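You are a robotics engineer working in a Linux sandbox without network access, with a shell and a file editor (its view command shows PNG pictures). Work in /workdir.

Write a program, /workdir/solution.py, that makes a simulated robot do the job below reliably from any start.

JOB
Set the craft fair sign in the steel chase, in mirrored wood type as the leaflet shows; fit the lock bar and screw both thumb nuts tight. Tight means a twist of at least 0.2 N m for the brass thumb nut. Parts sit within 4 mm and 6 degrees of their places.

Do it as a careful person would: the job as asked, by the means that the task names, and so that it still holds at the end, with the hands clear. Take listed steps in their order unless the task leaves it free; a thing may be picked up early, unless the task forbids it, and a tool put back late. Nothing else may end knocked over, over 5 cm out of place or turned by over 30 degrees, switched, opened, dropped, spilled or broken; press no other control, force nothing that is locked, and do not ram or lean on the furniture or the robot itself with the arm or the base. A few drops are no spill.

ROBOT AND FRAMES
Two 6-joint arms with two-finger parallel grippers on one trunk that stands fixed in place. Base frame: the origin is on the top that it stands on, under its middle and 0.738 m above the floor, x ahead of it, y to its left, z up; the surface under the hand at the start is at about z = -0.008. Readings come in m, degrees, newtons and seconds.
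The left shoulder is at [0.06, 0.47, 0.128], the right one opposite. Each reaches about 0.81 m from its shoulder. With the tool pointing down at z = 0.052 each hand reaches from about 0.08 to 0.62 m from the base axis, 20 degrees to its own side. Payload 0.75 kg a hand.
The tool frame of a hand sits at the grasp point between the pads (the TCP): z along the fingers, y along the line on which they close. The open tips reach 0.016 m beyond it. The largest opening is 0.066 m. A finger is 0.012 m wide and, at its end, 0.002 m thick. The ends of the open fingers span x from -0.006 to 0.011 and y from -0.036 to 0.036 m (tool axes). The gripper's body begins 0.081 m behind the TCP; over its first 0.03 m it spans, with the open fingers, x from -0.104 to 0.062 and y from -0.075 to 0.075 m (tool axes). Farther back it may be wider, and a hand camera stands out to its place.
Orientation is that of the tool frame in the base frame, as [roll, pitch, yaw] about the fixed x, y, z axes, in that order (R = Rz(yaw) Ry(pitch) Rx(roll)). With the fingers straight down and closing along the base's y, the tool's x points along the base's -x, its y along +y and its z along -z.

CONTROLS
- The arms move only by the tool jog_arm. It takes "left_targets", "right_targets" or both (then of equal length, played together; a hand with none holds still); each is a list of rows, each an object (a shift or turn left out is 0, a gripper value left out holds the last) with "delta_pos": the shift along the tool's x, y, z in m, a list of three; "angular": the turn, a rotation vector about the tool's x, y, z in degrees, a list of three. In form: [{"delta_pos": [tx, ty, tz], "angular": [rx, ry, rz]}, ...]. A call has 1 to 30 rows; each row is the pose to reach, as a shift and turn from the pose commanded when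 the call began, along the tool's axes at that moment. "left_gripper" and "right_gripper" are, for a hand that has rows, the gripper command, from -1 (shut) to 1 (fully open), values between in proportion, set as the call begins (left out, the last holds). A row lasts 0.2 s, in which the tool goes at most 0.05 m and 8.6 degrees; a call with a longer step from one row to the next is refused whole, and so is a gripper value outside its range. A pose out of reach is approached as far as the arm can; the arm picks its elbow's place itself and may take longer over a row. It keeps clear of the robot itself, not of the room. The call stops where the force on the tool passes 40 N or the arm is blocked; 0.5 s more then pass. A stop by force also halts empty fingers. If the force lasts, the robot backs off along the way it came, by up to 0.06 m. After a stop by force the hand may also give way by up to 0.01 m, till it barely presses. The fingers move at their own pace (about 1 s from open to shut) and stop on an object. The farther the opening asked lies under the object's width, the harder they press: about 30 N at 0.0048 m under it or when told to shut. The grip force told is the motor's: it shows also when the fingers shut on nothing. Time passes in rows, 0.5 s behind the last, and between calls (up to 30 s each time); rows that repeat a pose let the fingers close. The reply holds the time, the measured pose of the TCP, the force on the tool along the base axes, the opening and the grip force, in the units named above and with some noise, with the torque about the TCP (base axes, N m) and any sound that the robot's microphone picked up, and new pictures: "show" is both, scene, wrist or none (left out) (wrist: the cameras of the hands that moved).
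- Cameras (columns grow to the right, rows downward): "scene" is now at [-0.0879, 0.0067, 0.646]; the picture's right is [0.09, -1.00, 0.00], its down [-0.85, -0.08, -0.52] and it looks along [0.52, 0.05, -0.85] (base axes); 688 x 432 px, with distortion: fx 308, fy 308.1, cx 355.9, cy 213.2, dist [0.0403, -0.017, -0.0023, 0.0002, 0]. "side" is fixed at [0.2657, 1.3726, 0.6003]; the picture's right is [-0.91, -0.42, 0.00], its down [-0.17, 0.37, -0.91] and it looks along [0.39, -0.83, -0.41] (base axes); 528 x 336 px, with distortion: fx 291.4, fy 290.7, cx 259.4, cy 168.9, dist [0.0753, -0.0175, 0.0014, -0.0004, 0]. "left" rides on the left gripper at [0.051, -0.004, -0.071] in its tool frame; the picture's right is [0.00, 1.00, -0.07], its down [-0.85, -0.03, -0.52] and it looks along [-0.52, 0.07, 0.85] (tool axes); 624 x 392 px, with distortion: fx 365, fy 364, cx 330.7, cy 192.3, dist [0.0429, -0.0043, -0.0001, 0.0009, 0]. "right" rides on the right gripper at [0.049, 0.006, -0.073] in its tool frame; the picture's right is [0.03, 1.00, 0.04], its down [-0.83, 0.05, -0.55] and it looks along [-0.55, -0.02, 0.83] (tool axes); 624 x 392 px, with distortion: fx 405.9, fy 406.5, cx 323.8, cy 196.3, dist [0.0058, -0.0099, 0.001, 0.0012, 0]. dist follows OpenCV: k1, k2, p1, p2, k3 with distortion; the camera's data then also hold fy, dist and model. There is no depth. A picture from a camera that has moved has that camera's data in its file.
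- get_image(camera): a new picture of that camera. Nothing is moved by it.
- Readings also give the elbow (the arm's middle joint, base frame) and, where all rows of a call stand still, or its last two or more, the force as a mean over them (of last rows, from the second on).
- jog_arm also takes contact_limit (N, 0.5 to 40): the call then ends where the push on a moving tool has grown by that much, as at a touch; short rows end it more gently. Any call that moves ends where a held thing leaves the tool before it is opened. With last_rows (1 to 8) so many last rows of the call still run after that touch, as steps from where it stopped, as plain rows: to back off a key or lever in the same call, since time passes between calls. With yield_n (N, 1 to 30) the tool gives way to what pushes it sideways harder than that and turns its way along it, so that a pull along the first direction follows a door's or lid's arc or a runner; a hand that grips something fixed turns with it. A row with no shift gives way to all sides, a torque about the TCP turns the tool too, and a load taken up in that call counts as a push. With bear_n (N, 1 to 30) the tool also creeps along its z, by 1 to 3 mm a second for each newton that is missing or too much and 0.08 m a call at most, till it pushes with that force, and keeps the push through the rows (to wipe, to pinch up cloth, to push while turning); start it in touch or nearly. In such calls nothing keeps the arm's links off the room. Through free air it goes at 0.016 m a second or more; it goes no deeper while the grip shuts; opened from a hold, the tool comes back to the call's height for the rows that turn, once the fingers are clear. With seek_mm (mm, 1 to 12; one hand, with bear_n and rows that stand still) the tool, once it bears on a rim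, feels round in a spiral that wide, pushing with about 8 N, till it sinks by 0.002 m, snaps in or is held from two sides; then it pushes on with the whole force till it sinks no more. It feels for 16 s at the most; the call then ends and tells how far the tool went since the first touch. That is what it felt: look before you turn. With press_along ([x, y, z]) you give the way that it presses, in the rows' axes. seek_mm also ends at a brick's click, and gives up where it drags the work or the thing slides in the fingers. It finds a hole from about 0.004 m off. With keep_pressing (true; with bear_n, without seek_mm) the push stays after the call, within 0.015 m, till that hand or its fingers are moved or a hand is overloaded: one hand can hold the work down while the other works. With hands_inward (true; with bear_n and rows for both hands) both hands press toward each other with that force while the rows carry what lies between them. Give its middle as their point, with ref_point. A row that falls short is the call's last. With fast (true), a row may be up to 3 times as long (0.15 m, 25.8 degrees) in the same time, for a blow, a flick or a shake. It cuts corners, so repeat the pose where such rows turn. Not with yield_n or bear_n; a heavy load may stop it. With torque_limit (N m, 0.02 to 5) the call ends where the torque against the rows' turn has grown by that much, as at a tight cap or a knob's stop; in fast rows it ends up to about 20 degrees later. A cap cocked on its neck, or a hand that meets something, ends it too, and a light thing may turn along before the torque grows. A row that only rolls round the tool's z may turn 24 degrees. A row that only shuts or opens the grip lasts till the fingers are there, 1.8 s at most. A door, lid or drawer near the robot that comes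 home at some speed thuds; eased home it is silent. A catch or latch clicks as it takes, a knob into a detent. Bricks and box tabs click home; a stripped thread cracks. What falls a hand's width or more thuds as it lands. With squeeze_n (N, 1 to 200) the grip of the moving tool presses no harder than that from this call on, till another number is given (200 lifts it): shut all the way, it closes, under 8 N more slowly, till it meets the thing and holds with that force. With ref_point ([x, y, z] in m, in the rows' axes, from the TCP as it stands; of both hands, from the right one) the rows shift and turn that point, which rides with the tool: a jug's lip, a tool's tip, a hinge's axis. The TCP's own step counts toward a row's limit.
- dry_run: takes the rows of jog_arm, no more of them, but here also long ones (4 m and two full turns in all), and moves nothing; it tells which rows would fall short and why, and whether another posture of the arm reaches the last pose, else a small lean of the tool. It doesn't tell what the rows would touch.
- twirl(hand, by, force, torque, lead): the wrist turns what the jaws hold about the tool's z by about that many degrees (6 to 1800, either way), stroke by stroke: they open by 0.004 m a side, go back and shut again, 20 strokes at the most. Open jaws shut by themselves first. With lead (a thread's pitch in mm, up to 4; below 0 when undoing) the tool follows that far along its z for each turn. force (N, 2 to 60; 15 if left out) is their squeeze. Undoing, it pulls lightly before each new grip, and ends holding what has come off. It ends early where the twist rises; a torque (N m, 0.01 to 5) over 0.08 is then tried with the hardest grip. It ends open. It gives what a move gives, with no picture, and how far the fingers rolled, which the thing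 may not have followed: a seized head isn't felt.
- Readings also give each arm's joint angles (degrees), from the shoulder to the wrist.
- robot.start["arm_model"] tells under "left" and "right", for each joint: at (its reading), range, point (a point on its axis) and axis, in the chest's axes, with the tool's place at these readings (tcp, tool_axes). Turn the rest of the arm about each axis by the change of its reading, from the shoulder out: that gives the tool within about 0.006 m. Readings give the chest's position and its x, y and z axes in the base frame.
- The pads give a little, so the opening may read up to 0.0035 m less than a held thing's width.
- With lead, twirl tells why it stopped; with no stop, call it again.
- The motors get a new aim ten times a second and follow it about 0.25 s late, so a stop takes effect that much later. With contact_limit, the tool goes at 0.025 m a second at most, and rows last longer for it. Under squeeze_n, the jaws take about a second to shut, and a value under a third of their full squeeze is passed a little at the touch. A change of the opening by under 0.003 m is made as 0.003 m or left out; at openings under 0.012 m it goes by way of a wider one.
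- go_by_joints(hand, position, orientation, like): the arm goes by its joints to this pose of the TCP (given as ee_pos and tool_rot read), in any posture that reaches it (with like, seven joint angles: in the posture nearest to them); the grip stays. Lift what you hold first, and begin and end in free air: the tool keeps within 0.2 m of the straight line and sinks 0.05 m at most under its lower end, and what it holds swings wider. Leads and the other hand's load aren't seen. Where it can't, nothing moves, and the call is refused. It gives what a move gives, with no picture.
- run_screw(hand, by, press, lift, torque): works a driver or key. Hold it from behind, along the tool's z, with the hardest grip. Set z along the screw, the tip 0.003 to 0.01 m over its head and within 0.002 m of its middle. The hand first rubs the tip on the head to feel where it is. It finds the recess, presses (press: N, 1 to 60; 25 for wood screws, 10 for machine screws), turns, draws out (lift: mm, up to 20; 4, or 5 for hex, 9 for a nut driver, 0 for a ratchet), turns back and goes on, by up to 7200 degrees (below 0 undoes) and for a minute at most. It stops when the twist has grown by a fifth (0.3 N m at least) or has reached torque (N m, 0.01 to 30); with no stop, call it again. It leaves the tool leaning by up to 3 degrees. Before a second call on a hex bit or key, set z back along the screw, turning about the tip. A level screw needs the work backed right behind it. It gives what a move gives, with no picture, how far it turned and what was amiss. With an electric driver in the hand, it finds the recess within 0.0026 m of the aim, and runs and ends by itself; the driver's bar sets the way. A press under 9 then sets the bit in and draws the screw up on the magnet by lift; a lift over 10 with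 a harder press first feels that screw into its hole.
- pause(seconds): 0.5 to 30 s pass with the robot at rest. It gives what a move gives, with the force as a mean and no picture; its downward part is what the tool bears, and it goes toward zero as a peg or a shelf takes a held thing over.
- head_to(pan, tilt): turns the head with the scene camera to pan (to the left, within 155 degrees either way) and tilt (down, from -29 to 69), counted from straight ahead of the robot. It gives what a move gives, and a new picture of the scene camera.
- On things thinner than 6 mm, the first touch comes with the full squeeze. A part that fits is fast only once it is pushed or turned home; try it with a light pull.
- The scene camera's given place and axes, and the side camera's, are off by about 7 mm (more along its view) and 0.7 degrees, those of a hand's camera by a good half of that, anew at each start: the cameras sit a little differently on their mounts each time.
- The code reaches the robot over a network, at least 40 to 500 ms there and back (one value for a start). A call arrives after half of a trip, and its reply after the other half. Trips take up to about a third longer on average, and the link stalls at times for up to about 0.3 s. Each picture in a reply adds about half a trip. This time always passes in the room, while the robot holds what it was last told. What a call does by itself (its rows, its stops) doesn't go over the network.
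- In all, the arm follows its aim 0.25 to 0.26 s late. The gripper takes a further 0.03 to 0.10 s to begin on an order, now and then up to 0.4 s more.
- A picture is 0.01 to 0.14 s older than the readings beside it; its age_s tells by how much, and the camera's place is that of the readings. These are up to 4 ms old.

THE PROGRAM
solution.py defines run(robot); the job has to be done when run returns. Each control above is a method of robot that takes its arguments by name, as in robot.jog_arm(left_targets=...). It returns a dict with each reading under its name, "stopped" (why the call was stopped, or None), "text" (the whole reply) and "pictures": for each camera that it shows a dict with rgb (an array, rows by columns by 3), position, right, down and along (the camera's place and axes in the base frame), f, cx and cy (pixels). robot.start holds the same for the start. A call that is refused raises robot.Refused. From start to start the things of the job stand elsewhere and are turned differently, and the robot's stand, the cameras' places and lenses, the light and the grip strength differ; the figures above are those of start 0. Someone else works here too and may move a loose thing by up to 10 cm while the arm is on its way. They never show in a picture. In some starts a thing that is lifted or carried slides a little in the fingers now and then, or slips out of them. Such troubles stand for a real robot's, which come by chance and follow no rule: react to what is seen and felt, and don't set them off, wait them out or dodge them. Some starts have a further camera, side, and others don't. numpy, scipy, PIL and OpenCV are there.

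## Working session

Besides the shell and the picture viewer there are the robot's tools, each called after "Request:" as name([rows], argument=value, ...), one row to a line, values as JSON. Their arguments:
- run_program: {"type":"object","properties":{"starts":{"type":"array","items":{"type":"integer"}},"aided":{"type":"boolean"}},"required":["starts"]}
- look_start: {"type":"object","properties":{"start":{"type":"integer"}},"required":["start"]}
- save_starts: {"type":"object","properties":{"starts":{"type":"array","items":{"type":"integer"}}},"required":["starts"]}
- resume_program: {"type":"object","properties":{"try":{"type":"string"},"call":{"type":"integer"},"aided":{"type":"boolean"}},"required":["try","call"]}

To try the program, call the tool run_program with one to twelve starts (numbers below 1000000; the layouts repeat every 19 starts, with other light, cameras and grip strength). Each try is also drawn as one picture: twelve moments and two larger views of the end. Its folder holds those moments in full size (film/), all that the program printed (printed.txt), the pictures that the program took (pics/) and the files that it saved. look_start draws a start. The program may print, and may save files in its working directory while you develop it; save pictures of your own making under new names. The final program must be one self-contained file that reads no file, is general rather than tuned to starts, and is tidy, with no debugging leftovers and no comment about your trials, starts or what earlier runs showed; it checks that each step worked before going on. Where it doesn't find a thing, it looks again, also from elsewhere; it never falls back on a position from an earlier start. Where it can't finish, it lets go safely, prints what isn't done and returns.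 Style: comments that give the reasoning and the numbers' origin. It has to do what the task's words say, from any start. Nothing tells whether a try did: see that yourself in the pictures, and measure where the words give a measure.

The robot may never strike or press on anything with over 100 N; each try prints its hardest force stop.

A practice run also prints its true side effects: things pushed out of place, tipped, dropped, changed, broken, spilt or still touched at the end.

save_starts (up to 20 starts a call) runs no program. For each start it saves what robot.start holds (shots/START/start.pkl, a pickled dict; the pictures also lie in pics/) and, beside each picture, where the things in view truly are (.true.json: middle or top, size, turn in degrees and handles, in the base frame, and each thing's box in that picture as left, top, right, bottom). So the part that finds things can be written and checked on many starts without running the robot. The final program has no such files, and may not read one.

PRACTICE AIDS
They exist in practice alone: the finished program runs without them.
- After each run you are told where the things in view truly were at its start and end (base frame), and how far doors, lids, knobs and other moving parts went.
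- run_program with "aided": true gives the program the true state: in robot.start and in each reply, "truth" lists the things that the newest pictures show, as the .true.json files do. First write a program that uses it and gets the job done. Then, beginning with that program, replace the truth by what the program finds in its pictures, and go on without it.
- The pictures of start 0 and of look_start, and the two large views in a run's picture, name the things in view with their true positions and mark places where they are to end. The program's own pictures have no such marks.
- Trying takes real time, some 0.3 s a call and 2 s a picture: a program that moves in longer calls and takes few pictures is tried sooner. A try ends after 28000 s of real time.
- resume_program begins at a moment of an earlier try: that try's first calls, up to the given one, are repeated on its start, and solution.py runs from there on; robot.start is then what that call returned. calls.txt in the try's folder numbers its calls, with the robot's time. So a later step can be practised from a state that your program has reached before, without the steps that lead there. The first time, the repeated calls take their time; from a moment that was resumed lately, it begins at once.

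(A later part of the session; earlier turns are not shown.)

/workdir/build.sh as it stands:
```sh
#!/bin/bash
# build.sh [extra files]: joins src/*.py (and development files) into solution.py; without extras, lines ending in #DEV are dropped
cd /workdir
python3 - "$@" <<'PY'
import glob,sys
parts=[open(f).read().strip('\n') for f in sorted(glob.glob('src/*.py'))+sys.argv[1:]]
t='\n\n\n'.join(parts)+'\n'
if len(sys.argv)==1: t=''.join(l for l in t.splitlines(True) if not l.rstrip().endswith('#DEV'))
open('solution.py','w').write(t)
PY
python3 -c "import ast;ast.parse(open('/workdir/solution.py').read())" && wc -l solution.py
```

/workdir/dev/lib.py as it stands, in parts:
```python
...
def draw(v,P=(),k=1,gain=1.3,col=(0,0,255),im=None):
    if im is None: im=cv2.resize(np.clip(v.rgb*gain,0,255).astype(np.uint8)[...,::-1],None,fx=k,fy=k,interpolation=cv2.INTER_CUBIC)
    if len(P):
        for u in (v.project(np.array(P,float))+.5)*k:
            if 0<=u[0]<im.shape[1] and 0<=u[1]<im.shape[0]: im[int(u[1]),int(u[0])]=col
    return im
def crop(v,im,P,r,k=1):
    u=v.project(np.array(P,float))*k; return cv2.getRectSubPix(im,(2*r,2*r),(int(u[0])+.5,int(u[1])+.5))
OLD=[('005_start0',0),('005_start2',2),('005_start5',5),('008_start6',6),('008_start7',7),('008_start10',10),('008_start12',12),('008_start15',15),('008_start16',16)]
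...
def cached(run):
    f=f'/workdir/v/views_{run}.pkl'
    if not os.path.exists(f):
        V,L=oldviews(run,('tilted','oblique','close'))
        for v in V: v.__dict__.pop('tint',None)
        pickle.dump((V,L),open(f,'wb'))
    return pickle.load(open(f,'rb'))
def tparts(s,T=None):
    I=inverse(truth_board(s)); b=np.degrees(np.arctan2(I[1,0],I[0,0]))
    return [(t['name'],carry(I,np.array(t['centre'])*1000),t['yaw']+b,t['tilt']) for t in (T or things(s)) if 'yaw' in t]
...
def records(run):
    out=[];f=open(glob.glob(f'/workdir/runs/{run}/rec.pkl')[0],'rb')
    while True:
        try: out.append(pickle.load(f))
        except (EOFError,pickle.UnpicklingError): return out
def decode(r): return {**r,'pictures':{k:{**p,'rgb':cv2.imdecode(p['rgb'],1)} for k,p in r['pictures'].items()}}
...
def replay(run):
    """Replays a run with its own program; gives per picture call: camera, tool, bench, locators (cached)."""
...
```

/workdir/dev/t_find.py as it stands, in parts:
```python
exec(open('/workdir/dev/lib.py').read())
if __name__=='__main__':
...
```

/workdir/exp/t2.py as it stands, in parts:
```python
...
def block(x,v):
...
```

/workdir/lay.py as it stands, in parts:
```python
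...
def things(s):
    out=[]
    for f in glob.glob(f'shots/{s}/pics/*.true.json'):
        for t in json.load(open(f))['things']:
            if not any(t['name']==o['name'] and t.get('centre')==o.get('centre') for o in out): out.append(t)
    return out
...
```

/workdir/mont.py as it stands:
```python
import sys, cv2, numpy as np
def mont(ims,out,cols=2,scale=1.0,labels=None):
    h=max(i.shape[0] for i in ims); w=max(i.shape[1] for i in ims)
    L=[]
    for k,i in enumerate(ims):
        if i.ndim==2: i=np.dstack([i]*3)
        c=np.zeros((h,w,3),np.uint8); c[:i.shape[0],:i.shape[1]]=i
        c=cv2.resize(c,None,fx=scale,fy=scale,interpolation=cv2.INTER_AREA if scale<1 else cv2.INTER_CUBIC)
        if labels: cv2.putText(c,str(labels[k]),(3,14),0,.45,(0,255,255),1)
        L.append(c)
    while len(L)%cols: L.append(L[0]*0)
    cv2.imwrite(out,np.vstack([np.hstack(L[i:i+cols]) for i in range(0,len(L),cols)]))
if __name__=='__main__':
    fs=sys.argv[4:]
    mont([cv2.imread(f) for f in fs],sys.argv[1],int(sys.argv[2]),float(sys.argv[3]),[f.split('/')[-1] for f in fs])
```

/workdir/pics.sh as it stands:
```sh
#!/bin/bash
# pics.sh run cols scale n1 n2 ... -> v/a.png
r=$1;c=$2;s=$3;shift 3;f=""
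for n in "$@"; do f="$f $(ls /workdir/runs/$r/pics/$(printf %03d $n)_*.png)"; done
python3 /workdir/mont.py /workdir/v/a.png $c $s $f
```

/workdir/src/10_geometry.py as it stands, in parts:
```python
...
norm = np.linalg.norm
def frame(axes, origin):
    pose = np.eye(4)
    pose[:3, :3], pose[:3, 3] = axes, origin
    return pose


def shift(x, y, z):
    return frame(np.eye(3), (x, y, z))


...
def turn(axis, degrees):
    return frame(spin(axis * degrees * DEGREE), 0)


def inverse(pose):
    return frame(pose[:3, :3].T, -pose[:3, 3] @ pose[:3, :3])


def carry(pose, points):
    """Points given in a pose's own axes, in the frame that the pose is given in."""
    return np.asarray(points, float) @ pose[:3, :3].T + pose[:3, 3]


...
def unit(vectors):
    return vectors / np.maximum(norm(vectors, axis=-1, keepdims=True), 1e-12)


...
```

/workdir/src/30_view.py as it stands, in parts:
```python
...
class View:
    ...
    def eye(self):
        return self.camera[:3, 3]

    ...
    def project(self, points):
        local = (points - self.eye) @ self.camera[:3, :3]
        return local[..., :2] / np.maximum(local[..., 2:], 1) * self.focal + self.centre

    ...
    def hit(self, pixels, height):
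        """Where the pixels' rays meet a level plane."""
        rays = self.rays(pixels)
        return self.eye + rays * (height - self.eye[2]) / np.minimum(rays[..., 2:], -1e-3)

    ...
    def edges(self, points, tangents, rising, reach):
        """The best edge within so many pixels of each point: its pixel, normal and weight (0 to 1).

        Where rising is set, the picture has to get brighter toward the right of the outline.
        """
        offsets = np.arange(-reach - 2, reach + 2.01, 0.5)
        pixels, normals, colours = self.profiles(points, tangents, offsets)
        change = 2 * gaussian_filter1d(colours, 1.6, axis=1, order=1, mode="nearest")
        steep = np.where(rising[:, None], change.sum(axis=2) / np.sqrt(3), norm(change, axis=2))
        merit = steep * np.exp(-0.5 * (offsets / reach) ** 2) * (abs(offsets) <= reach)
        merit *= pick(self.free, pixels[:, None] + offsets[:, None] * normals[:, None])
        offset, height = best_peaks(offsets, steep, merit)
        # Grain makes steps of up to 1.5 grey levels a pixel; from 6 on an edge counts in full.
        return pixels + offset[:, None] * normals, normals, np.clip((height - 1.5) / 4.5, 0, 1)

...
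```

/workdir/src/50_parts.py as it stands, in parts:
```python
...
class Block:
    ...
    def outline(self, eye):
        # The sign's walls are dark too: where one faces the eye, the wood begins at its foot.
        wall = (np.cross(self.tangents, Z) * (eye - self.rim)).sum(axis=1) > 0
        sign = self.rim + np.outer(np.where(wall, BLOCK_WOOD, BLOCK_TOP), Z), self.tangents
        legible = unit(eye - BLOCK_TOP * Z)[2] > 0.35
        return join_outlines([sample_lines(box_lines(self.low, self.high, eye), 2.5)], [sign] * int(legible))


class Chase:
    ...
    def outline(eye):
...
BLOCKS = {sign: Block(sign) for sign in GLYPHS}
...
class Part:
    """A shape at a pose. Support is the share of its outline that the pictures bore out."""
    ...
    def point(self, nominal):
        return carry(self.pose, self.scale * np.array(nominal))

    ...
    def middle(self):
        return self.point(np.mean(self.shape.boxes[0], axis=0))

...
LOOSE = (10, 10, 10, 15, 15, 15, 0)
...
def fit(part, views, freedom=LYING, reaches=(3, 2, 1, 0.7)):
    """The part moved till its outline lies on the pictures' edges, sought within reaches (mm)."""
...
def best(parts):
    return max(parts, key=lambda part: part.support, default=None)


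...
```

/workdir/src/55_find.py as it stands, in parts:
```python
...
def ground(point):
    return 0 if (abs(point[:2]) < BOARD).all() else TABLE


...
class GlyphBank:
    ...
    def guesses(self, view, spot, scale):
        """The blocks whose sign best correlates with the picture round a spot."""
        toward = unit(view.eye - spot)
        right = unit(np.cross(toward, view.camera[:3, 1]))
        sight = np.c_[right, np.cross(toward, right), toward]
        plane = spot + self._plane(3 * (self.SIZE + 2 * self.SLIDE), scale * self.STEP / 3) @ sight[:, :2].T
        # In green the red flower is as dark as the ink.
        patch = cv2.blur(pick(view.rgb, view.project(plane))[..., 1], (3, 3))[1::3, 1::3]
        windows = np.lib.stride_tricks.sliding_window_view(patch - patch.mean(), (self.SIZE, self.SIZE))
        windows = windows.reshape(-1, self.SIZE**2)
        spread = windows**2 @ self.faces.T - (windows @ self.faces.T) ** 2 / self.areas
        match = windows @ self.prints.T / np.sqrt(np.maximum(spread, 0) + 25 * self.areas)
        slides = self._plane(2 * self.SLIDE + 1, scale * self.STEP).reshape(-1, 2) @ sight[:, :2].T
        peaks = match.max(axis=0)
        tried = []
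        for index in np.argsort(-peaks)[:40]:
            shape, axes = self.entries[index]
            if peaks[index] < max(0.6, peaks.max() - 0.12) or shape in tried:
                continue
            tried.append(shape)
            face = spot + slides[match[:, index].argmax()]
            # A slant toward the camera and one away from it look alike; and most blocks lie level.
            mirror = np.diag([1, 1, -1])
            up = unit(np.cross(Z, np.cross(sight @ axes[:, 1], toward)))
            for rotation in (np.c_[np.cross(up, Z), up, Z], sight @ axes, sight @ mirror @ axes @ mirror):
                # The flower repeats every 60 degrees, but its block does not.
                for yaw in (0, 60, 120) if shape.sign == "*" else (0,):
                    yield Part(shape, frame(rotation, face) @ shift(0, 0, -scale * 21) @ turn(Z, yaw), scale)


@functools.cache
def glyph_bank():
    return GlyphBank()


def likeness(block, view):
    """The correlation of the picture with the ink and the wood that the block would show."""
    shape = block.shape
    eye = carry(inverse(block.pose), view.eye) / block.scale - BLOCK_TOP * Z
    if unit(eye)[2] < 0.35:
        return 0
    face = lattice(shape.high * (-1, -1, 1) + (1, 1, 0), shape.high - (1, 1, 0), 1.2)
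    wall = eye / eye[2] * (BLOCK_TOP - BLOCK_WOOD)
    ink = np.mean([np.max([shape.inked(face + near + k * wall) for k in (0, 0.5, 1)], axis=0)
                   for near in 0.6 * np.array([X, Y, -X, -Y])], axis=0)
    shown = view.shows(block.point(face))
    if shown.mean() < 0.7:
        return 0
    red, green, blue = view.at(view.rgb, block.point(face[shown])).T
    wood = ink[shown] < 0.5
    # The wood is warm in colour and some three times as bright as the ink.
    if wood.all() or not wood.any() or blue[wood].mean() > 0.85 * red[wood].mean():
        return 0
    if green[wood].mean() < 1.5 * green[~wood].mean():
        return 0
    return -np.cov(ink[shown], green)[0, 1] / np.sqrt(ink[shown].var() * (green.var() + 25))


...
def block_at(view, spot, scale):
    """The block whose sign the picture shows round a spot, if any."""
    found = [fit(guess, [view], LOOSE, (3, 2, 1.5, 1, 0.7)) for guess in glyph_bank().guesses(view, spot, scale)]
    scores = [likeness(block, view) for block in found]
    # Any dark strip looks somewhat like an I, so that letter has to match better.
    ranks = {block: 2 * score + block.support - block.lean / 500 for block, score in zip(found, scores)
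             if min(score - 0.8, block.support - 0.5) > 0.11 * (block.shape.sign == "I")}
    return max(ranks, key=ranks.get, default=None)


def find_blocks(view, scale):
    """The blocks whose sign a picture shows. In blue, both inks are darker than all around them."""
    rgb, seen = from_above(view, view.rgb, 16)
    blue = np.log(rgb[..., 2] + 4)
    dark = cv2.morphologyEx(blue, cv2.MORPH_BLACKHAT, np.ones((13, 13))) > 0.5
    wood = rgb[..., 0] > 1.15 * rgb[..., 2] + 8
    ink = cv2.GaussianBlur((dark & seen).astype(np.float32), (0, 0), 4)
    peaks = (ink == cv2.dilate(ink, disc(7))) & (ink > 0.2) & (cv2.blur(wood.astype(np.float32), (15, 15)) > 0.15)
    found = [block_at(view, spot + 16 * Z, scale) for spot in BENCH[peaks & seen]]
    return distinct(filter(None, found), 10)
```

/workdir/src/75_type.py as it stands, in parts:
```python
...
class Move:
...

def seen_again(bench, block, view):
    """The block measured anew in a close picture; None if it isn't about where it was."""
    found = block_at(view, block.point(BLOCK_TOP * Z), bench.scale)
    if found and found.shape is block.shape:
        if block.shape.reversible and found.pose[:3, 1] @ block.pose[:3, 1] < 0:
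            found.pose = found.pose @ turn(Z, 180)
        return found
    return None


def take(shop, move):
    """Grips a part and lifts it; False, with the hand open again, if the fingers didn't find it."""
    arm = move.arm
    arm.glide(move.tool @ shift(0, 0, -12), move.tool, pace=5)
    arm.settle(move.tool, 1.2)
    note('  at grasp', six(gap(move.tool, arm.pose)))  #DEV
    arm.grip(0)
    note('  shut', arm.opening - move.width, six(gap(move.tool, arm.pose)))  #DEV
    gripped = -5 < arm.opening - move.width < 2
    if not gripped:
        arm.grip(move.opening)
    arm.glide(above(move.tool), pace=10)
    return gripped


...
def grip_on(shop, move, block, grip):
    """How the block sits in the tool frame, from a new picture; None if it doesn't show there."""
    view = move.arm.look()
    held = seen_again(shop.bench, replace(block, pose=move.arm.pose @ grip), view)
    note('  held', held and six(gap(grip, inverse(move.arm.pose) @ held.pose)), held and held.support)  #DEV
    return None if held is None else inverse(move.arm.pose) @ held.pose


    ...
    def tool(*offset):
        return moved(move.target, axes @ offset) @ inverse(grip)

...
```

View /workdir/v/a.png

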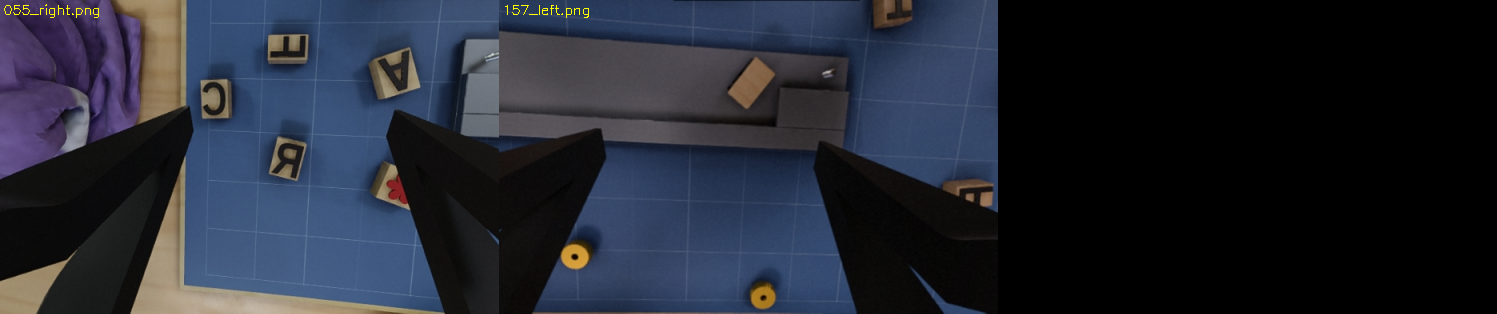

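```bash
cd /workdir && rm pics.sh && cat > dev/show.py <<'EOF'
# show.py run cols scale n1 n2 ...  -> v/a.png (nearest picture at or before each call)
exec(open('/workdir/dev/lib.py').read())
R=records(sys.argv[1]);ims=[];lab=[]
for n in map(int,sys.argv[4:]):
    while isinstance(R[n][2],str) or not R[n][2]['pictures']: n-=1
    for k,p in decode(R[n][2])['pictures'].items(): ims.append(np.clip(p['rgb'][...,::-1]*1.3,0,255).astype(np.uint8));lab.append(f'{n} {k}')
mont(ims,'v/a.png',int(sys.argv[2]),float(sys.argv[3]),lab)
EOF
cat > dev/t.py <<'EOF'
exec(open('/workdir/dev/lib.py').read())
at=replay('009_start4');ims=[]
for n,k in((55,'R'),(64,'R'),(79,'R'),(167,'I')):
    v=at(n);P=carry(v.tool,[2.8,0,6]);im=draw(v);im[v.free==0]//=2
    for g in glyph_bank().guesses(v,P,1.0):
        f=fit(g,[v],LOOSE,(3,2,1.5,1,.7));print(n,g.shape.sign,round(f.support,2),round(likeness(f,v),2),round(f.lean),carry(inverse(v.tool),f.point([0,0,12])))
    im=draw(v,f.outline(v)[0],im=im);ims.append(im)
v=at(157);ims.append(draw(v))
for g in glyph_bank().guesses(v,np.array([-138,404,22.]),1.0):
        f=fit(g,[v],LOOSE,(3,2,1.5,1,.7));print(n,g.shape.sign,round(f.support,2),round(likeness(f,v),2),round(f.lean),f.middle);draw(v,f.outline(v)[0],im=ims[-1])
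ims.append(draw(at(159)))
print([(b.shape.sign,b.middle.round(),round(b.lean)) for b in at(47).bench.blocks if b.shape.sign=='T'])
mont(ims,'v/a.png',3,.9)
EOF
time python3 dev/t.py
```

```text
Not done: missing I
55 I 0.5 0.43 4 [-4.69 -0.08 15.62]
55 I 0.5 0.44 4 [-4.65 -0.2  15.59]
55 I 0.35 0 79 [-13.69  -0.49   8.58]
55 * 0.27 0.52 14 [ 7.67  5.03 11.25]
55 * 0.17 0.53 7 [ 2.42  4.41 17.97]
55 * 0.24 0.52 4 [ 4.34  3.32 13.8 ]
55 * 0.2 0.65 30 [ 3.25  1.18 10.76]
55 * 0.16 0.53 29 [ 1.03  1.07 16.91]
55 * 0.2 0.58 24 [ 2.85  2.2  13.36]
55 * 0.14 0.68 57 [-5.37  7.41 14.08]
55 * 0.16 0.56 55 [-2.17  8.15  8.47]
55 * 0.19 0.56 54 [-0.6   9.05  6.67]
55 F 0.19 0.65 2 [ 8.27  1.35 12.55]
55 F 0.19 0.66 82 [-2.42 -3.04  8.79]
55 F 0.21 0.67 18 [ 7.78  3.5  14.02]
64 R 0.89 0.88 1 [ 1.57  0.03 10.64]
64 R 0.89 0.88 1 [ 1.57  0.03 10.64]
64 R 0.48 0.76 71 [-10.63   1.76  11.03]
64 F 0.31 0.54 4 [ 5.54  4.63 10.39]
64 F 0.29 0.63 42 [-1.96 -0.81 17.01]
64 F 0.24 0.58 57 [ 0.1  10.23 10.88]
64 I 0.39 0.72 16 [-1.93 -8.6  26.6 ]
64 I 0.28 0 56 [  0.83 -15.09   9.81]
64 I 0.44 0.7 61 [-3.41 -0.25 18.4 ]
64 T 0.26 0.79 7 [  6.89 -10.22  11.97]
64 T 0.33 0.77 58 [  0.95 -14.69   9.9 ]
64 T 0.31 0.7 53 [ 2.39 -3.25 10.67]
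79 I 0.58 0 15 [-11.09  -2.29  22.23]
79 I 0.35 0.46 38 [-2.3  -8.79  9.58]
79 I 0.17 0.45 66 [-12.01   0.21   9.71]
79 F 0.19 0.68 3 [ 6.34  0.77 14.41]
79 F 0.18 0.67 84 [-3.62 -3.42  8.49]
79 F 0.19 0.67 15 [ 8.22  3.39 12.56]
79 * 0.23 0.51 13 [ 7.07  7.9  10.57]
79 * 0.16 0.47 2 [ 1.51  7.63 17.72]
79 * 0.19 0.48 3 [ 0.24  7.05 18.95]
79 * 0.26 0.61 57 [4.73 0.61 7.09]
79 * 0.15 0.5 67 [0.98 0.48 6.98]
79 * 0.15 0.46 62 [-0.56  0.04  8.46]
79 * 0.18 0.65 51 [ 0.82 14.   11.37]
79 * 0.17 0.52 55 [ 0.92 14.32  8.39]
79 * 0.17 0.54 51 [-2.55 14.37 15.64]
167 I 0.65 0.77 5 [ 3.69  4.05 14.26]
167 I 0.56 0.86 57 [4.2  2.27 5.4 ]
167 I 0.36 0.77 53 [ 0.28 11.77  9.78]
167 T 0.38 0.54 9 [ 2.78  5.67 20.32]
167 T 0.32 0.62 43 [ 1.45  3.09 11.79]
167 T 0.36 0.56 40 [-1.08 11.04 16.45]
167 I 0.91 0.9 0 [-138.39  404.25   11.76]
167 I 0.55 0.93 40 [-133.26  406.99   15.61]
167 I 0.63 0.92 19 [-140.91  406.63   14.29]
[('T', array([-129.,  212.,   11.]), 0), ('T', array([-245.,  290.,   12.]), 90)]
real	1m18.392s
user	2m5.664s
sys	0m1.107s
```

View /workdir/v/a.png

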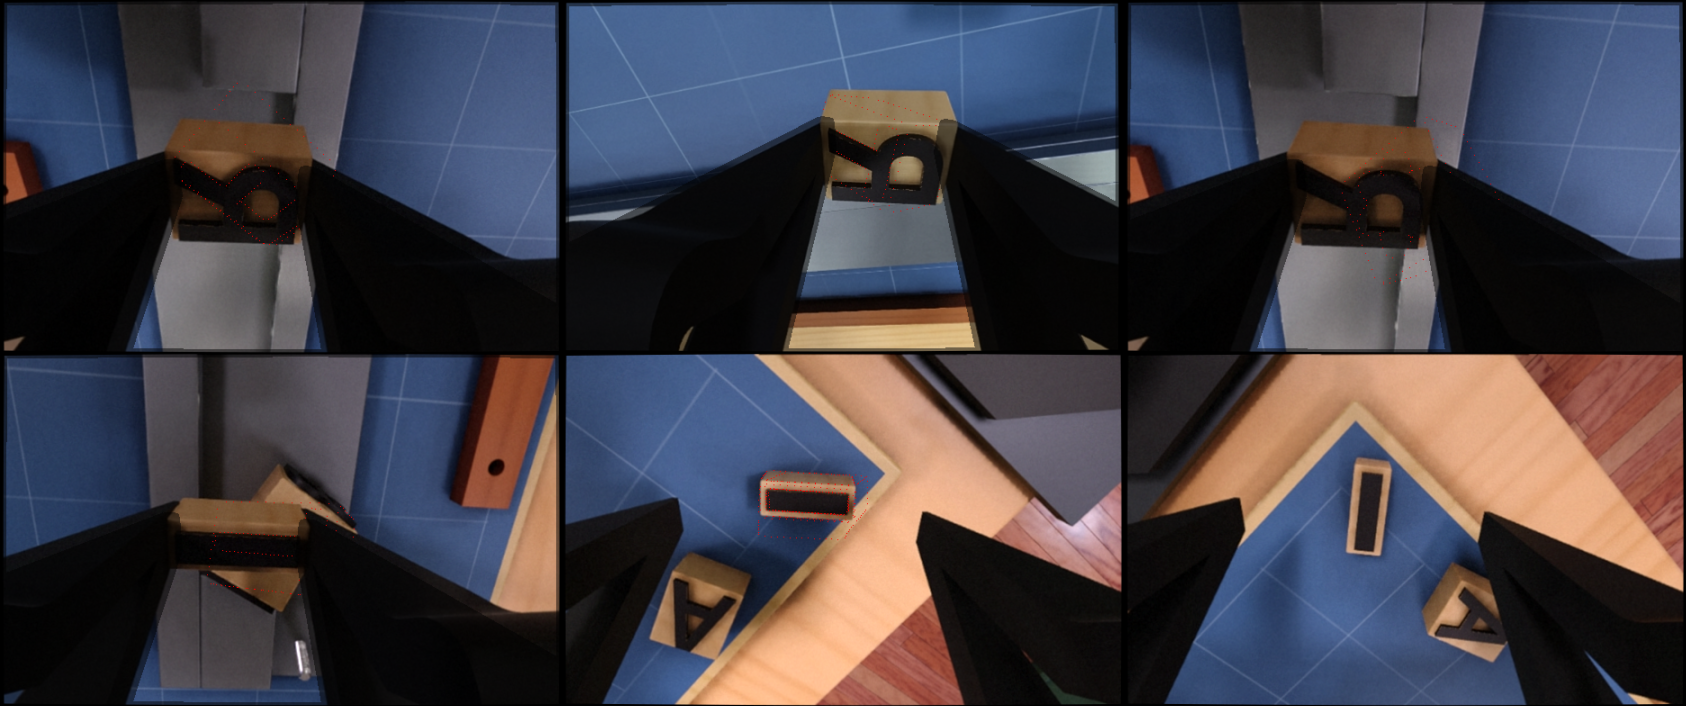

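```bash
cd /workdir && python3 - <<'EOF'
p='src/30_view.py';s=open(p).read()
s=s.replace('''        # Grain makes steps of up to 1.5 grey levels a pixel; from 6 on an edge counts in full.
        return''','''        # At middle grey, grain makes steps of up to 1.5 levels a pixel, and from 6 on an edge counts
        # in full. In the shade less will do.
        height = height * 130 / (30 + np.clip(colours.mean(axis=(1, 2)), 0, 100))
        return''')
open(p,'w').write(s)
p='src/55_find.py';s=open(p).read()
s=s.replace('''    return -np.cov(ink[shown], green)[0, 1] / np.sqrt(ink[shown].var() * (green.var() + 25))''','''    # Shade on the wood and gloss on the ink are cut off.
    green = np.log(np.clip(green, np.median(green[~wood]), np.median(green[wood])) + 5)
    return -np.cov(ink[shown], green)[0, 1] / np.sqrt(ink[shown].var() * (green.var() + 0.002))''')
open(p,'w').write(s)
EOF
cat > dev/t.py <<'EOF'
exec(open('/workdir/dev/lib.py').read())
at=replay('009_start4');ims=[]
for n,k in((55,'R'),(64,'R'),(79,'R'),(155,'R'),(167,'I')):
    v=at(n)
    F=[fit(Part(BLOCKS[k],v.tool@shift(2.8,0,28)@turn(Y,180)@turn(Z,w),1.005),[v],LOOSE,(3,2,1.5,1,.7)) for w in(0,180)];f=best(F)
    print(n,k,[round(g.support,2) for g in F],round(likeness(f,v),2),round(f.lean),carry(inverse(v.tool),f.point([0,0,12])),np.degrees((inverse(v.tool)@f.pose)[:2,2]))
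    ims.append(crop(v,draw(v,f.outline(v)[0],2,2,(0,255,0)),f.point([0,0,15]),170,2))
mont(ims,'v/a.png',5,1)
TP=[];FP=[]
for run,s in OLD:
    V,L=cached(run);S=[v for v in V if v.tag=='survey'];T=tparts(s);sc=[t['size'][0] for t in things(s) if 'chase' in t['name']][0]/.3626
    for v in S:
        for p in find_blocks(v,sc):
            t=min(T+tparts(s,v.truth),key=lambda t:norm(t[1]-p.middle));ok=norm(t[1]-p.middle)<9 and (t[0][7].upper()==p.shape.sign or 'flo' in t[0]) and abs(p.lean-t[3])<12
            (TP if ok else FP).append((s,p.shape.sign,round(p.support,2),round(likeness(p,v),2),round(p.lean),round(norm(t[1]-p.middle)),p.middle.round()))
print(len(TP),np.percentile([t[2:4] for t in TP],[0,5,25,50],axis=0),[t[2:4] for t in TP if t[1]=='I'])
for f in FP: print(*f)
EOF
python3 dev/t.py | sed 's/np.float64//g'
```

```text
55 R [(0.87), (0.43)] 0.83 1 [ 1.94  0.1  16.47] [ 0.66 -0.32]
64 R [(0.31), (0.31)] 0 2 [ 0.93  0.1  17.86] [-1.88  0.72]
79 R [(0.86), (0.47)] 0.83 1 [ 1.92  0.11 14.73] [ 0.29 -0.35]
155 R [(0.84), (0.45)] 0.82 0 [ 1.99 -0.01 14.91] [ 0.5 -0. ]
167 I [(0.8), (0.8)] 0.95 1 [ 2.41 -0.07 16.62] [ 9.99 -0.6 ]
126 [[0.74 0.92]
 [0.82 0.95]
 [0.87 0.96]
 [0.91 0.97]] [((0.83), (0.97)), ((0.74), (0.98)), ((0.9), (0.98)), ((0.96), (0.99)), ((0.84), (0.97)), ((0.9), (0.98))]
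0 T 0.78 0.93 45 8 [115. 251.   3.]
2 F 0.7 0.85 57 6 [-86. 225.  12.]
5 T 0.65 0.95 33 9 [-139.  380.    9.]
5 I 0.68 0.97 56 14 [-61. 209.  13.]
10 F 0.72 0.95 51 7 [-36. 396.  12.]
12 I 0.65 0.95 56 11 [-79. 331.  12.]
12 T 0.58 0.89 59 7 [-162.  270.   10.]
16 I 0.73 0.97 23 7 [-146.  267.   12.]
```

View /workdir/v/a.png

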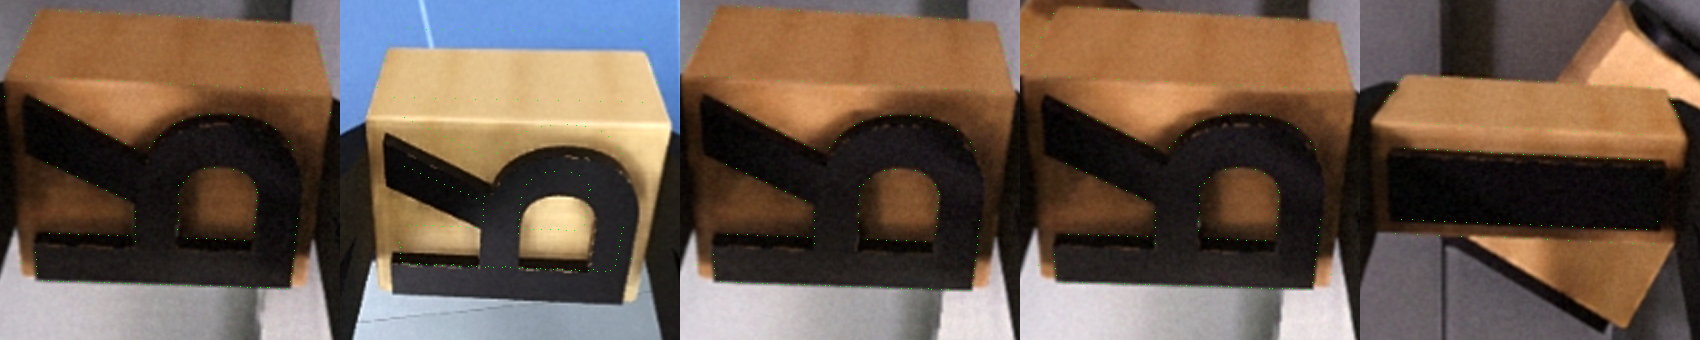

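```bash
cd /workdir && python3 - <<'EOF'
p='src/55_find.py';s=open(p).read()
a=s.index("            # A slant toward the camera and one");b=s.index("@functools.cache\ndef glyph_bank")
s=s[:a]+'''            # Most blocks lie level; if not, a slant toward the camera and one away from it look alike.
            up, mirror = unit(np.cross(Z, np.cross(sight @ axes[:, 1], toward))), np.diag([1, 1, -1])
            level = frame(np.c_[np.cross(up, Z), up, Z], view.hit(view.project(face), ground(face) + scale * 21))
            for pose, freedom in ((level, UPRIGHT), (frame(sight @ axes, face), LOOSE),
                                  (frame(sight @ mirror @ axes @ mirror, face), LOOSE)):
                # The flower repeats every 60 degrees, but its block does not.
                for yaw in (0, 60, 120) if shape.sign == "*" else (0,):
                    guess = Part(shape, pose @ shift(0, 0, -scale * 21) @ turn(Z, yaw), scale)
                    yield fit(guess, [view], freedom, (5, 3, 2))


'''+s[b:]
s=s.replace("fit(guess, [view], LOOSE, (3, 2, 1.5, 1, 0.7)) for guess in glyph_bank()","fit(guess, [view], LOOSE, (2, 1, 0.7)) for guess in glyph_bank()")
s=s.replace("if min(score - 0.8, block.support - 0.5) > 0.11 *","if min(score - 0.84, block.support - 0.58) > 0.08 *")
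s=s.replace("2 * score + block.support - block.lean / 500","score + block.support - block.lean / 1000")
s=s.replace('''def find_blocks(view''','''def seen_again(block, view):
    """The block measured anew in a close picture; None if it isn't within about a centimetre."""
    found = []
    for offset in (0 * X, *np.vstack([4 * np.eye(3), -4 * np.eye(3), 8 * np.eye(3), -8 * np.eye(3)])):
        guess = replace(block, pose=block.pose @ shift(*offset))
        guess = fit(fit(guess, [view], STEADY, (4, 3)), [view], LOOSE, (2, 1.5, 1, 0.7))
        if guess.support > 0.6 and likeness(guess, view) > 0.7:
            found.append(guess)
            if guess.support > 0.78:
                break
    return best(found)


def find_blocks(view''')
open(p,'w').write(s)
p='src/50_parts.py';s=open(p).read()
s=s.replace("LOOSE = ","UPRIGHT = (10, 10, 5, 0, 0, 10, 0)\nSTEADY = (4, 4, 4, 4, 4, 4, 0)\nLOOSE = ",1)
open(p,'w').write(s)
p='src/75_type.py';s=open(p).read()
a=s.index("def seen_again");b=s.index("def take(")
s=s[:a]+s[b:]
s=s.replace("seen_again(shop.bench, ","seen_again(").replace("seen_again(bench, ","seen_again(")
open(p,'w').write(s)
EOF
python3 dev/t.py | sed 's/np.float64//g' | tail -n +6; ./build.sh dev/rec.py
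```

```text
133 [[0.76 0.94]
 [0.83 0.95]
 [0.87 0.96]
 [0.91 0.97]] [((0.83), (0.97)), ((0.88), (0.98)), ((0.89), (0.99)), ((0.9), (0.98)), ((0.87), (0.94)), ((0.96), (0.98)), ((0.93), (0.98)), ((0.84), (0.97)), ((0.9), (0.98)), ((0.87), (0.97))]
0 T 0.79 0.93 44 10 [115. 251.   1.]
2 F 0.7 0.85 57 6 [-86. 225.  13.]
1724 solution.py
```

Request:
run_program(starts=[4], aided=true)

```text
start 4: the program ran to its end; ended at 983 s after 450 calls; force stops 17, the hardest at 47 N; side effects: none; picture: runs/010_start4/film.png
truly, at the start (base frame, m): steel type chase middle [0.317, 0.069, 0.018], turned -91.0 degrees; letter r block middle [0.304, 0.354, 0.014], turned -48.0 degrees; letter i block middle [0.23, 0.475, 0.014], turned -144.0 degrees; letter a block middle [0.302, -0.167, 0.014], turned -71.0 degrees; letter f block middle [0.397, 0.376, 0.014], turned -174.0 degrees; flower block middle [0.399, -0.156, 0.014], turned -19.0 degrees; letter t block middle [0.236, 0.283, 0.014], turned -80.0 degrees; letter f block middle [0.28, -0.258, 0.014], turned 0.0 degrees; letter a block middle [0.297, 0.47, 0.014], turned -75.0 degrees; letter r block middle [0.377, -0.255, 0.014], turned 78.0 degrees; letter c block middle [0.325, -0.322, 0.014], turned 92.0 degrees; lock bar middle [0.218, -0.019, 0.008], turned -91.0 degrees; brass thumb nut middle [0.501, 0.189, 0.01], turned 70.0 degrees; brass thumb nut middle [0.46, 0.021, 0.01], turned 100.0 degrees; blue work board middle [0.361, 0.068, -0.003], turned -91.0 degrees; typesetting leaflet middle [0.66, 0.023, 0.123], turned -92.0 degrees
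truly, at the end (base frame, m): steel type chase middle [0.318, 0.069, 0.018], turned -91.0 degrees; letter r block middle [0.383, 0.316, 0.014], turned -46.0 degrees; letter i block middle [0.321, 0.18, 0.019], turned 64.0 degrees; letter a block middle [0.323, 0.098, 0.023], turned -91.0 degrees; letter f block middle [0.323, 0.129, 0.023], turned -89.0 degrees; flower block middle [0.326, 0.082, 0.045], turned -89.0 degrees; letter t block middle [0.237, 0.283, 0.014], turned -80.0 degrees; letter f block middle [0.326, 0.108, 0.045], turned -90.0 degrees; letter a block middle [0.32, 0.155, 0.023], turned -89.0 degrees; letter r block middle [0.314, 0.07, 0.023], turned 88.0 degrees; letter c block middle [0.325, -0.322, 0.014], turned 92.0 degrees; lock bar middle [0.219, -0.02, 0.008], turned -91.0 degrees; brass thumb nut middle [0.502, 0.188, 0.01], turned 70.0 degrees; brass thumb nut middle [0.46, 0.021, 0.01], turned 100.0 degrees; purple t-shirt middle [0.324, -0.495, 0.023], its own corners (two of the hem, then the upper outer ends) [[0.237, -0.502, -0.008], [0.311, -0.49, -0.008], [0.369, -0.595, -0.008], [0.266, -0.419, -0.008]], the middle of its top edge [0.411, -0.523, -0.008], 21% lying open; yellow round brick middle [0.274, 0.423, -0.186], turned 89.0 degrees
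Not done: no way to take the flower
```

```bash
cd /workdir; grep -v "search\|at grasp" runs/010_start4/notes.txt | cut -c1-150 | head -120
```

```text
44 survey 1.00 RFAITCA*FR 2 True
44 move 0 R [-62. 285.  11.] 0 left direct 0
47   gone
47 move 0 R [  22. -322.   11.] 0 right [ 44. -66.   0.] 0
50 move 0 R [  22. -323.   11.] 0 right [ 44. -66.   0.] 0
53   shut -1.13 [ 0.5  -0.96 -0.91 -0.14  0.18 -0.01]
56   held [-1.76  0.12 -0.74 -0.14 -1.23 -0.07] 0.88
60   placed [-0.52  0.09 -0.   -0.   -0.    0.01] chase [-0.22  0.13  0.11] 0.78
60 move 0 R [ 43. -66.  11.] 0 left direct 0
65 move 0 R [ 43. -66.  11.] 0 left direct 0
70   shut -1.13 [ 0.73 -0.08  0.65  0.22  0.07  0.33]
73   held [-1.86  0.2   0.64 -0.42 -0.5  -0.08] 0.87
76   held [ 0.1   0.12 -0.16 -0.36 -0.05 -0.23] 0.88
77   low [-2.3  -1.62  0.57]
78   home [-2.11 -0.85  0.7 ]
81   placed [-3.45 -0.77  0.    0.   -0.   -0.43] chase [-0.19  0.   -0.03] 0.81
81 move 1 I [-138.  404.   11.] 0 left direct 10
83 move 1 I [-138.  404.   11.] 0 left direct 10
86   shut -1.13 [-0.91 -0.27  0.1  -0.02  0.07 -0.15]
89   held [-0.39 -0.74 -1.75 -0.42 -0.83 -0.22] 0.79
93   held [-0.26  0.47  0.52 -1.78  0.12 -1.06] 0.84
94   low [-3.93 -7.35  3.27]
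95   home [-3.26 -5.65  3.37]
98   placed [-4.31 -6.7   0.    0.   -0.   -1.09] chase [0.36 0.64 0.13] 0.75
98 move 1 I [-44.  83.  20.] 0 left direct 0
101 move 1 I [-43.  85.  23.] 6 left direct 6
107   shut -0.73 [ 1.74  0.25 -0.27 -0.54 -0.23 -0.27]
111   held None None
111   lost 33.40
115 move 1 I [-40. 100.  20.] 0 left direct 0
117 move 1 I [-40. 100.  20.] 0 left direct 0
122   > jog_arm stopped in row 1 (left hand): the force on the tool passed its limit at 41 N (the readings are from after the stop); the commanded pos
123   > jog_arm None stops so far: 1, the hardest at 41 N
124   > jog_arm None stops so far: 1, the hardest at 41 N
125   > jog_arm None stops so far: 1, the hardest at 41 N
125   shut -0.83 [ 0.65 -1.72  4.71 -0.28 -0.23 -0.41]
126   > jog_arm None stops so far: 1, the hardest at 41 N
127   > go_by_joints None stops so far: 1, the hardest at 41 N
128   > jog_arm None stops so far: 1, the hardest at 41 N
129   > jog_arm None stops so far: 1, the hardest at 41 N
129   held [-0.87  0.16  3.96 -0.77 -0.58 -2.15] 0.78
130   > jog_arm None stops so far: 1, the hardest at 41 N
131   > jog_arm None stops so far: 1, the hardest at 41 N
132   > jog_arm None stops so far: 1, the hardest at 41 N
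133   > jog_arm None stops so far: 1, the hardest at 41 N
134   > jog_arm None stops so far: 1, the hardest at 41 N
135   > jog_arm None stops so far: 1, the hardest at 41 N
135   held [-0.03  0.07 -0.1  -0.35 -0.32 -0.1 ] 0.84
136   > jog_arm None stops so far: 1, the hardest at 41 N
136   low [-2.71 -3.46  1.82]
137   > jog_arm None stops so far: 1, the hardest at 41 N
137   home [-1.44 -2.64  1.59]
138   > jog_arm None stops so far: 1, the hardest at 41 N
139   > jog_arm None stops so far: 1, the hardest at 41 N
140   > jog_arm None stops so far: 1, the hardest at 41 N
140   placed [-1.56 -1.87  0.    0.   -0.   -0.82] chase [0.32 0.02 0.07] 0.75
140 move 2 A [ -54. -236.   11.] 0 right [ 44. -66.   0.] 0
141   > jog_arm None stops so far: 1, the hardest at 41 N
142   > jog_arm None stops so far: 1, the hardest at 41 N
143   > jog_arm None stops so far: 1, the hardest at 41 N
143 move 2 A [ -54. -236.   11.] 0 right [ 44. -66.   0.] 0
144   > jog_arm None stops so far: 1, the hardest at 41 N
145   > jog_arm None stops so far: 1, the hardest at 41 N
146   > jog_arm None stops so far: 1, the hardest at 41 N
146   shut -1.13 [-1.28 -1.35 -1.75 -0.19  0.4   0.34]
147   > jog_arm None stops so far: 1, the hardest at 41 N
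148   > jog_arm None stops so far: 1, the hardest at 41 N
149   > jog_arm None stops so far: 1, the hardest at 41 N
149   held [ 0.69  0.16 -1.74 -0.82 -0.73  0.19] 0.87
150   > jog_arm None stops so far: 1, the hardest at 41 N
151   > jog_arm None stops so far: 1, the hardest at 41 N
152   > jog_arm None stops so far: 1, the hardest at 41 N
153   > jog_arm None stops so far: 1, the hardest at 41 N
153   placed [ 0.42  0.76 -0.   -0.   -0.    0.26] chase [-0.05  0.07 -0.05] 0.89
153 move 2 A [ 44. -66.  11.] 0 left direct 0
154   > jog_arm None stops so far: 1, the hardest at 41 N
155   > jog_arm None stops so far: 1, the hardest at 41 N
156   > jog_arm None stops so far: 1, the hardest at 41 N
157   > jog_arm None stops so far: 1, the hardest at 41 N
157 move 2 A [ 44. -66.  11.] 0 left direct 0
158   > jog_arm None stops so far: 1, the hardest at 41 N
159   > jog_arm None stops so far: 1, the hardest at 41 N
160   > jog_arm None stops so far: 1, the hardest at 41 N
161   > jog_arm None stops so far: 1, the hardest at 41 N
162   > jog_arm None stops so far: 1, the hardest at 41 N
162   shut -1.13 [-0.45  0.1  -0.81  0.29  0.24  0.14]
163   > jog_arm None stops so far: 1, the hardest at 41 N
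164   > jog_arm None stops so far: 1, the hardest at 41 N
165   > jog_arm None stops so far: 1, the hardest at 41 N
165   held [ 0.04 -0.06 -1.12  0.78 -0.26  0.39] 0.84
166   > jog_arm None stops so far: 1, the hardest at 41 N
167   > jog_arm None stops so far: 1, the hardest at 41 N
168   > jog_arm None stops so far: 1, the hardest at 41 N
169   > jog_arm None stops so far: 1, the hardest at 41 N
170   > jog_arm stopped in row 1 (left hand): the force on the tool passed its limit at 42 N (the readings are from after the stop); the commanded pos
171   > jog_arm None stops so far: 2, the hardest at 42 N
172   > jog_arm None stops so far: 2, the hardest at 42 N
172   held [ 1.53  0.23 -2.7  -2.39 13.3   1.29] 0.79
173   > jog_arm None stops so far: 2, the hardest at 42 N
173   low [ 0.56 -8.13 22.69]
174   > jog_arm stopped in row 15 (left hand): the force on the tool passed its limit at 42 N (the readings are from after the stop); the commanded po
174   home [ 1.86 -8.96 23.14]
175   > jog_arm None stops so far: 3, the hardest at 42 N
176   > jog_arm None stops so far: 3, the hardest at 42 N
177   > jog_arm None stops so far: 3, the hardest at 42 N
177 move 2 A [-71. 401.  11.] 0 left direct 0
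178   > go_by_joints None stops so far: 3, the hardest at 42 N
179   > jog_arm None stops so far: 3, the hardest at 42 N
180   > jog_arm None stops so far: 3, the hardest at 42 N
180 move 2 A [-71. 401.  11.] 0 left direct 0
181   > jog_arm None stops so far: 3, the hardest at 42 N
182   > jog_arm None stops so far: 3, the hardest at 42 N
183   > jog_arm None stops so far: 3, the hardest at 42 N
183   shut -1.13 [0.7  0.52 0.6  0.21 0.11 0.14]
184   > jog_arm None stops so far: 3, the hardest at 42 N
185   > jog_arm None stops so far: 3, the hardest at 42 N
186   > jog_arm None stops so far: 3, the hardest at 42 N
186   held [ 0.06  0.04  0.46  0.47 -0.41  0.24] 0.83
187   > jog_arm None stops so far: 3, the hardest at 42 N
188   > jog_arm None stops so far: 3, the hardest at 42 N
```

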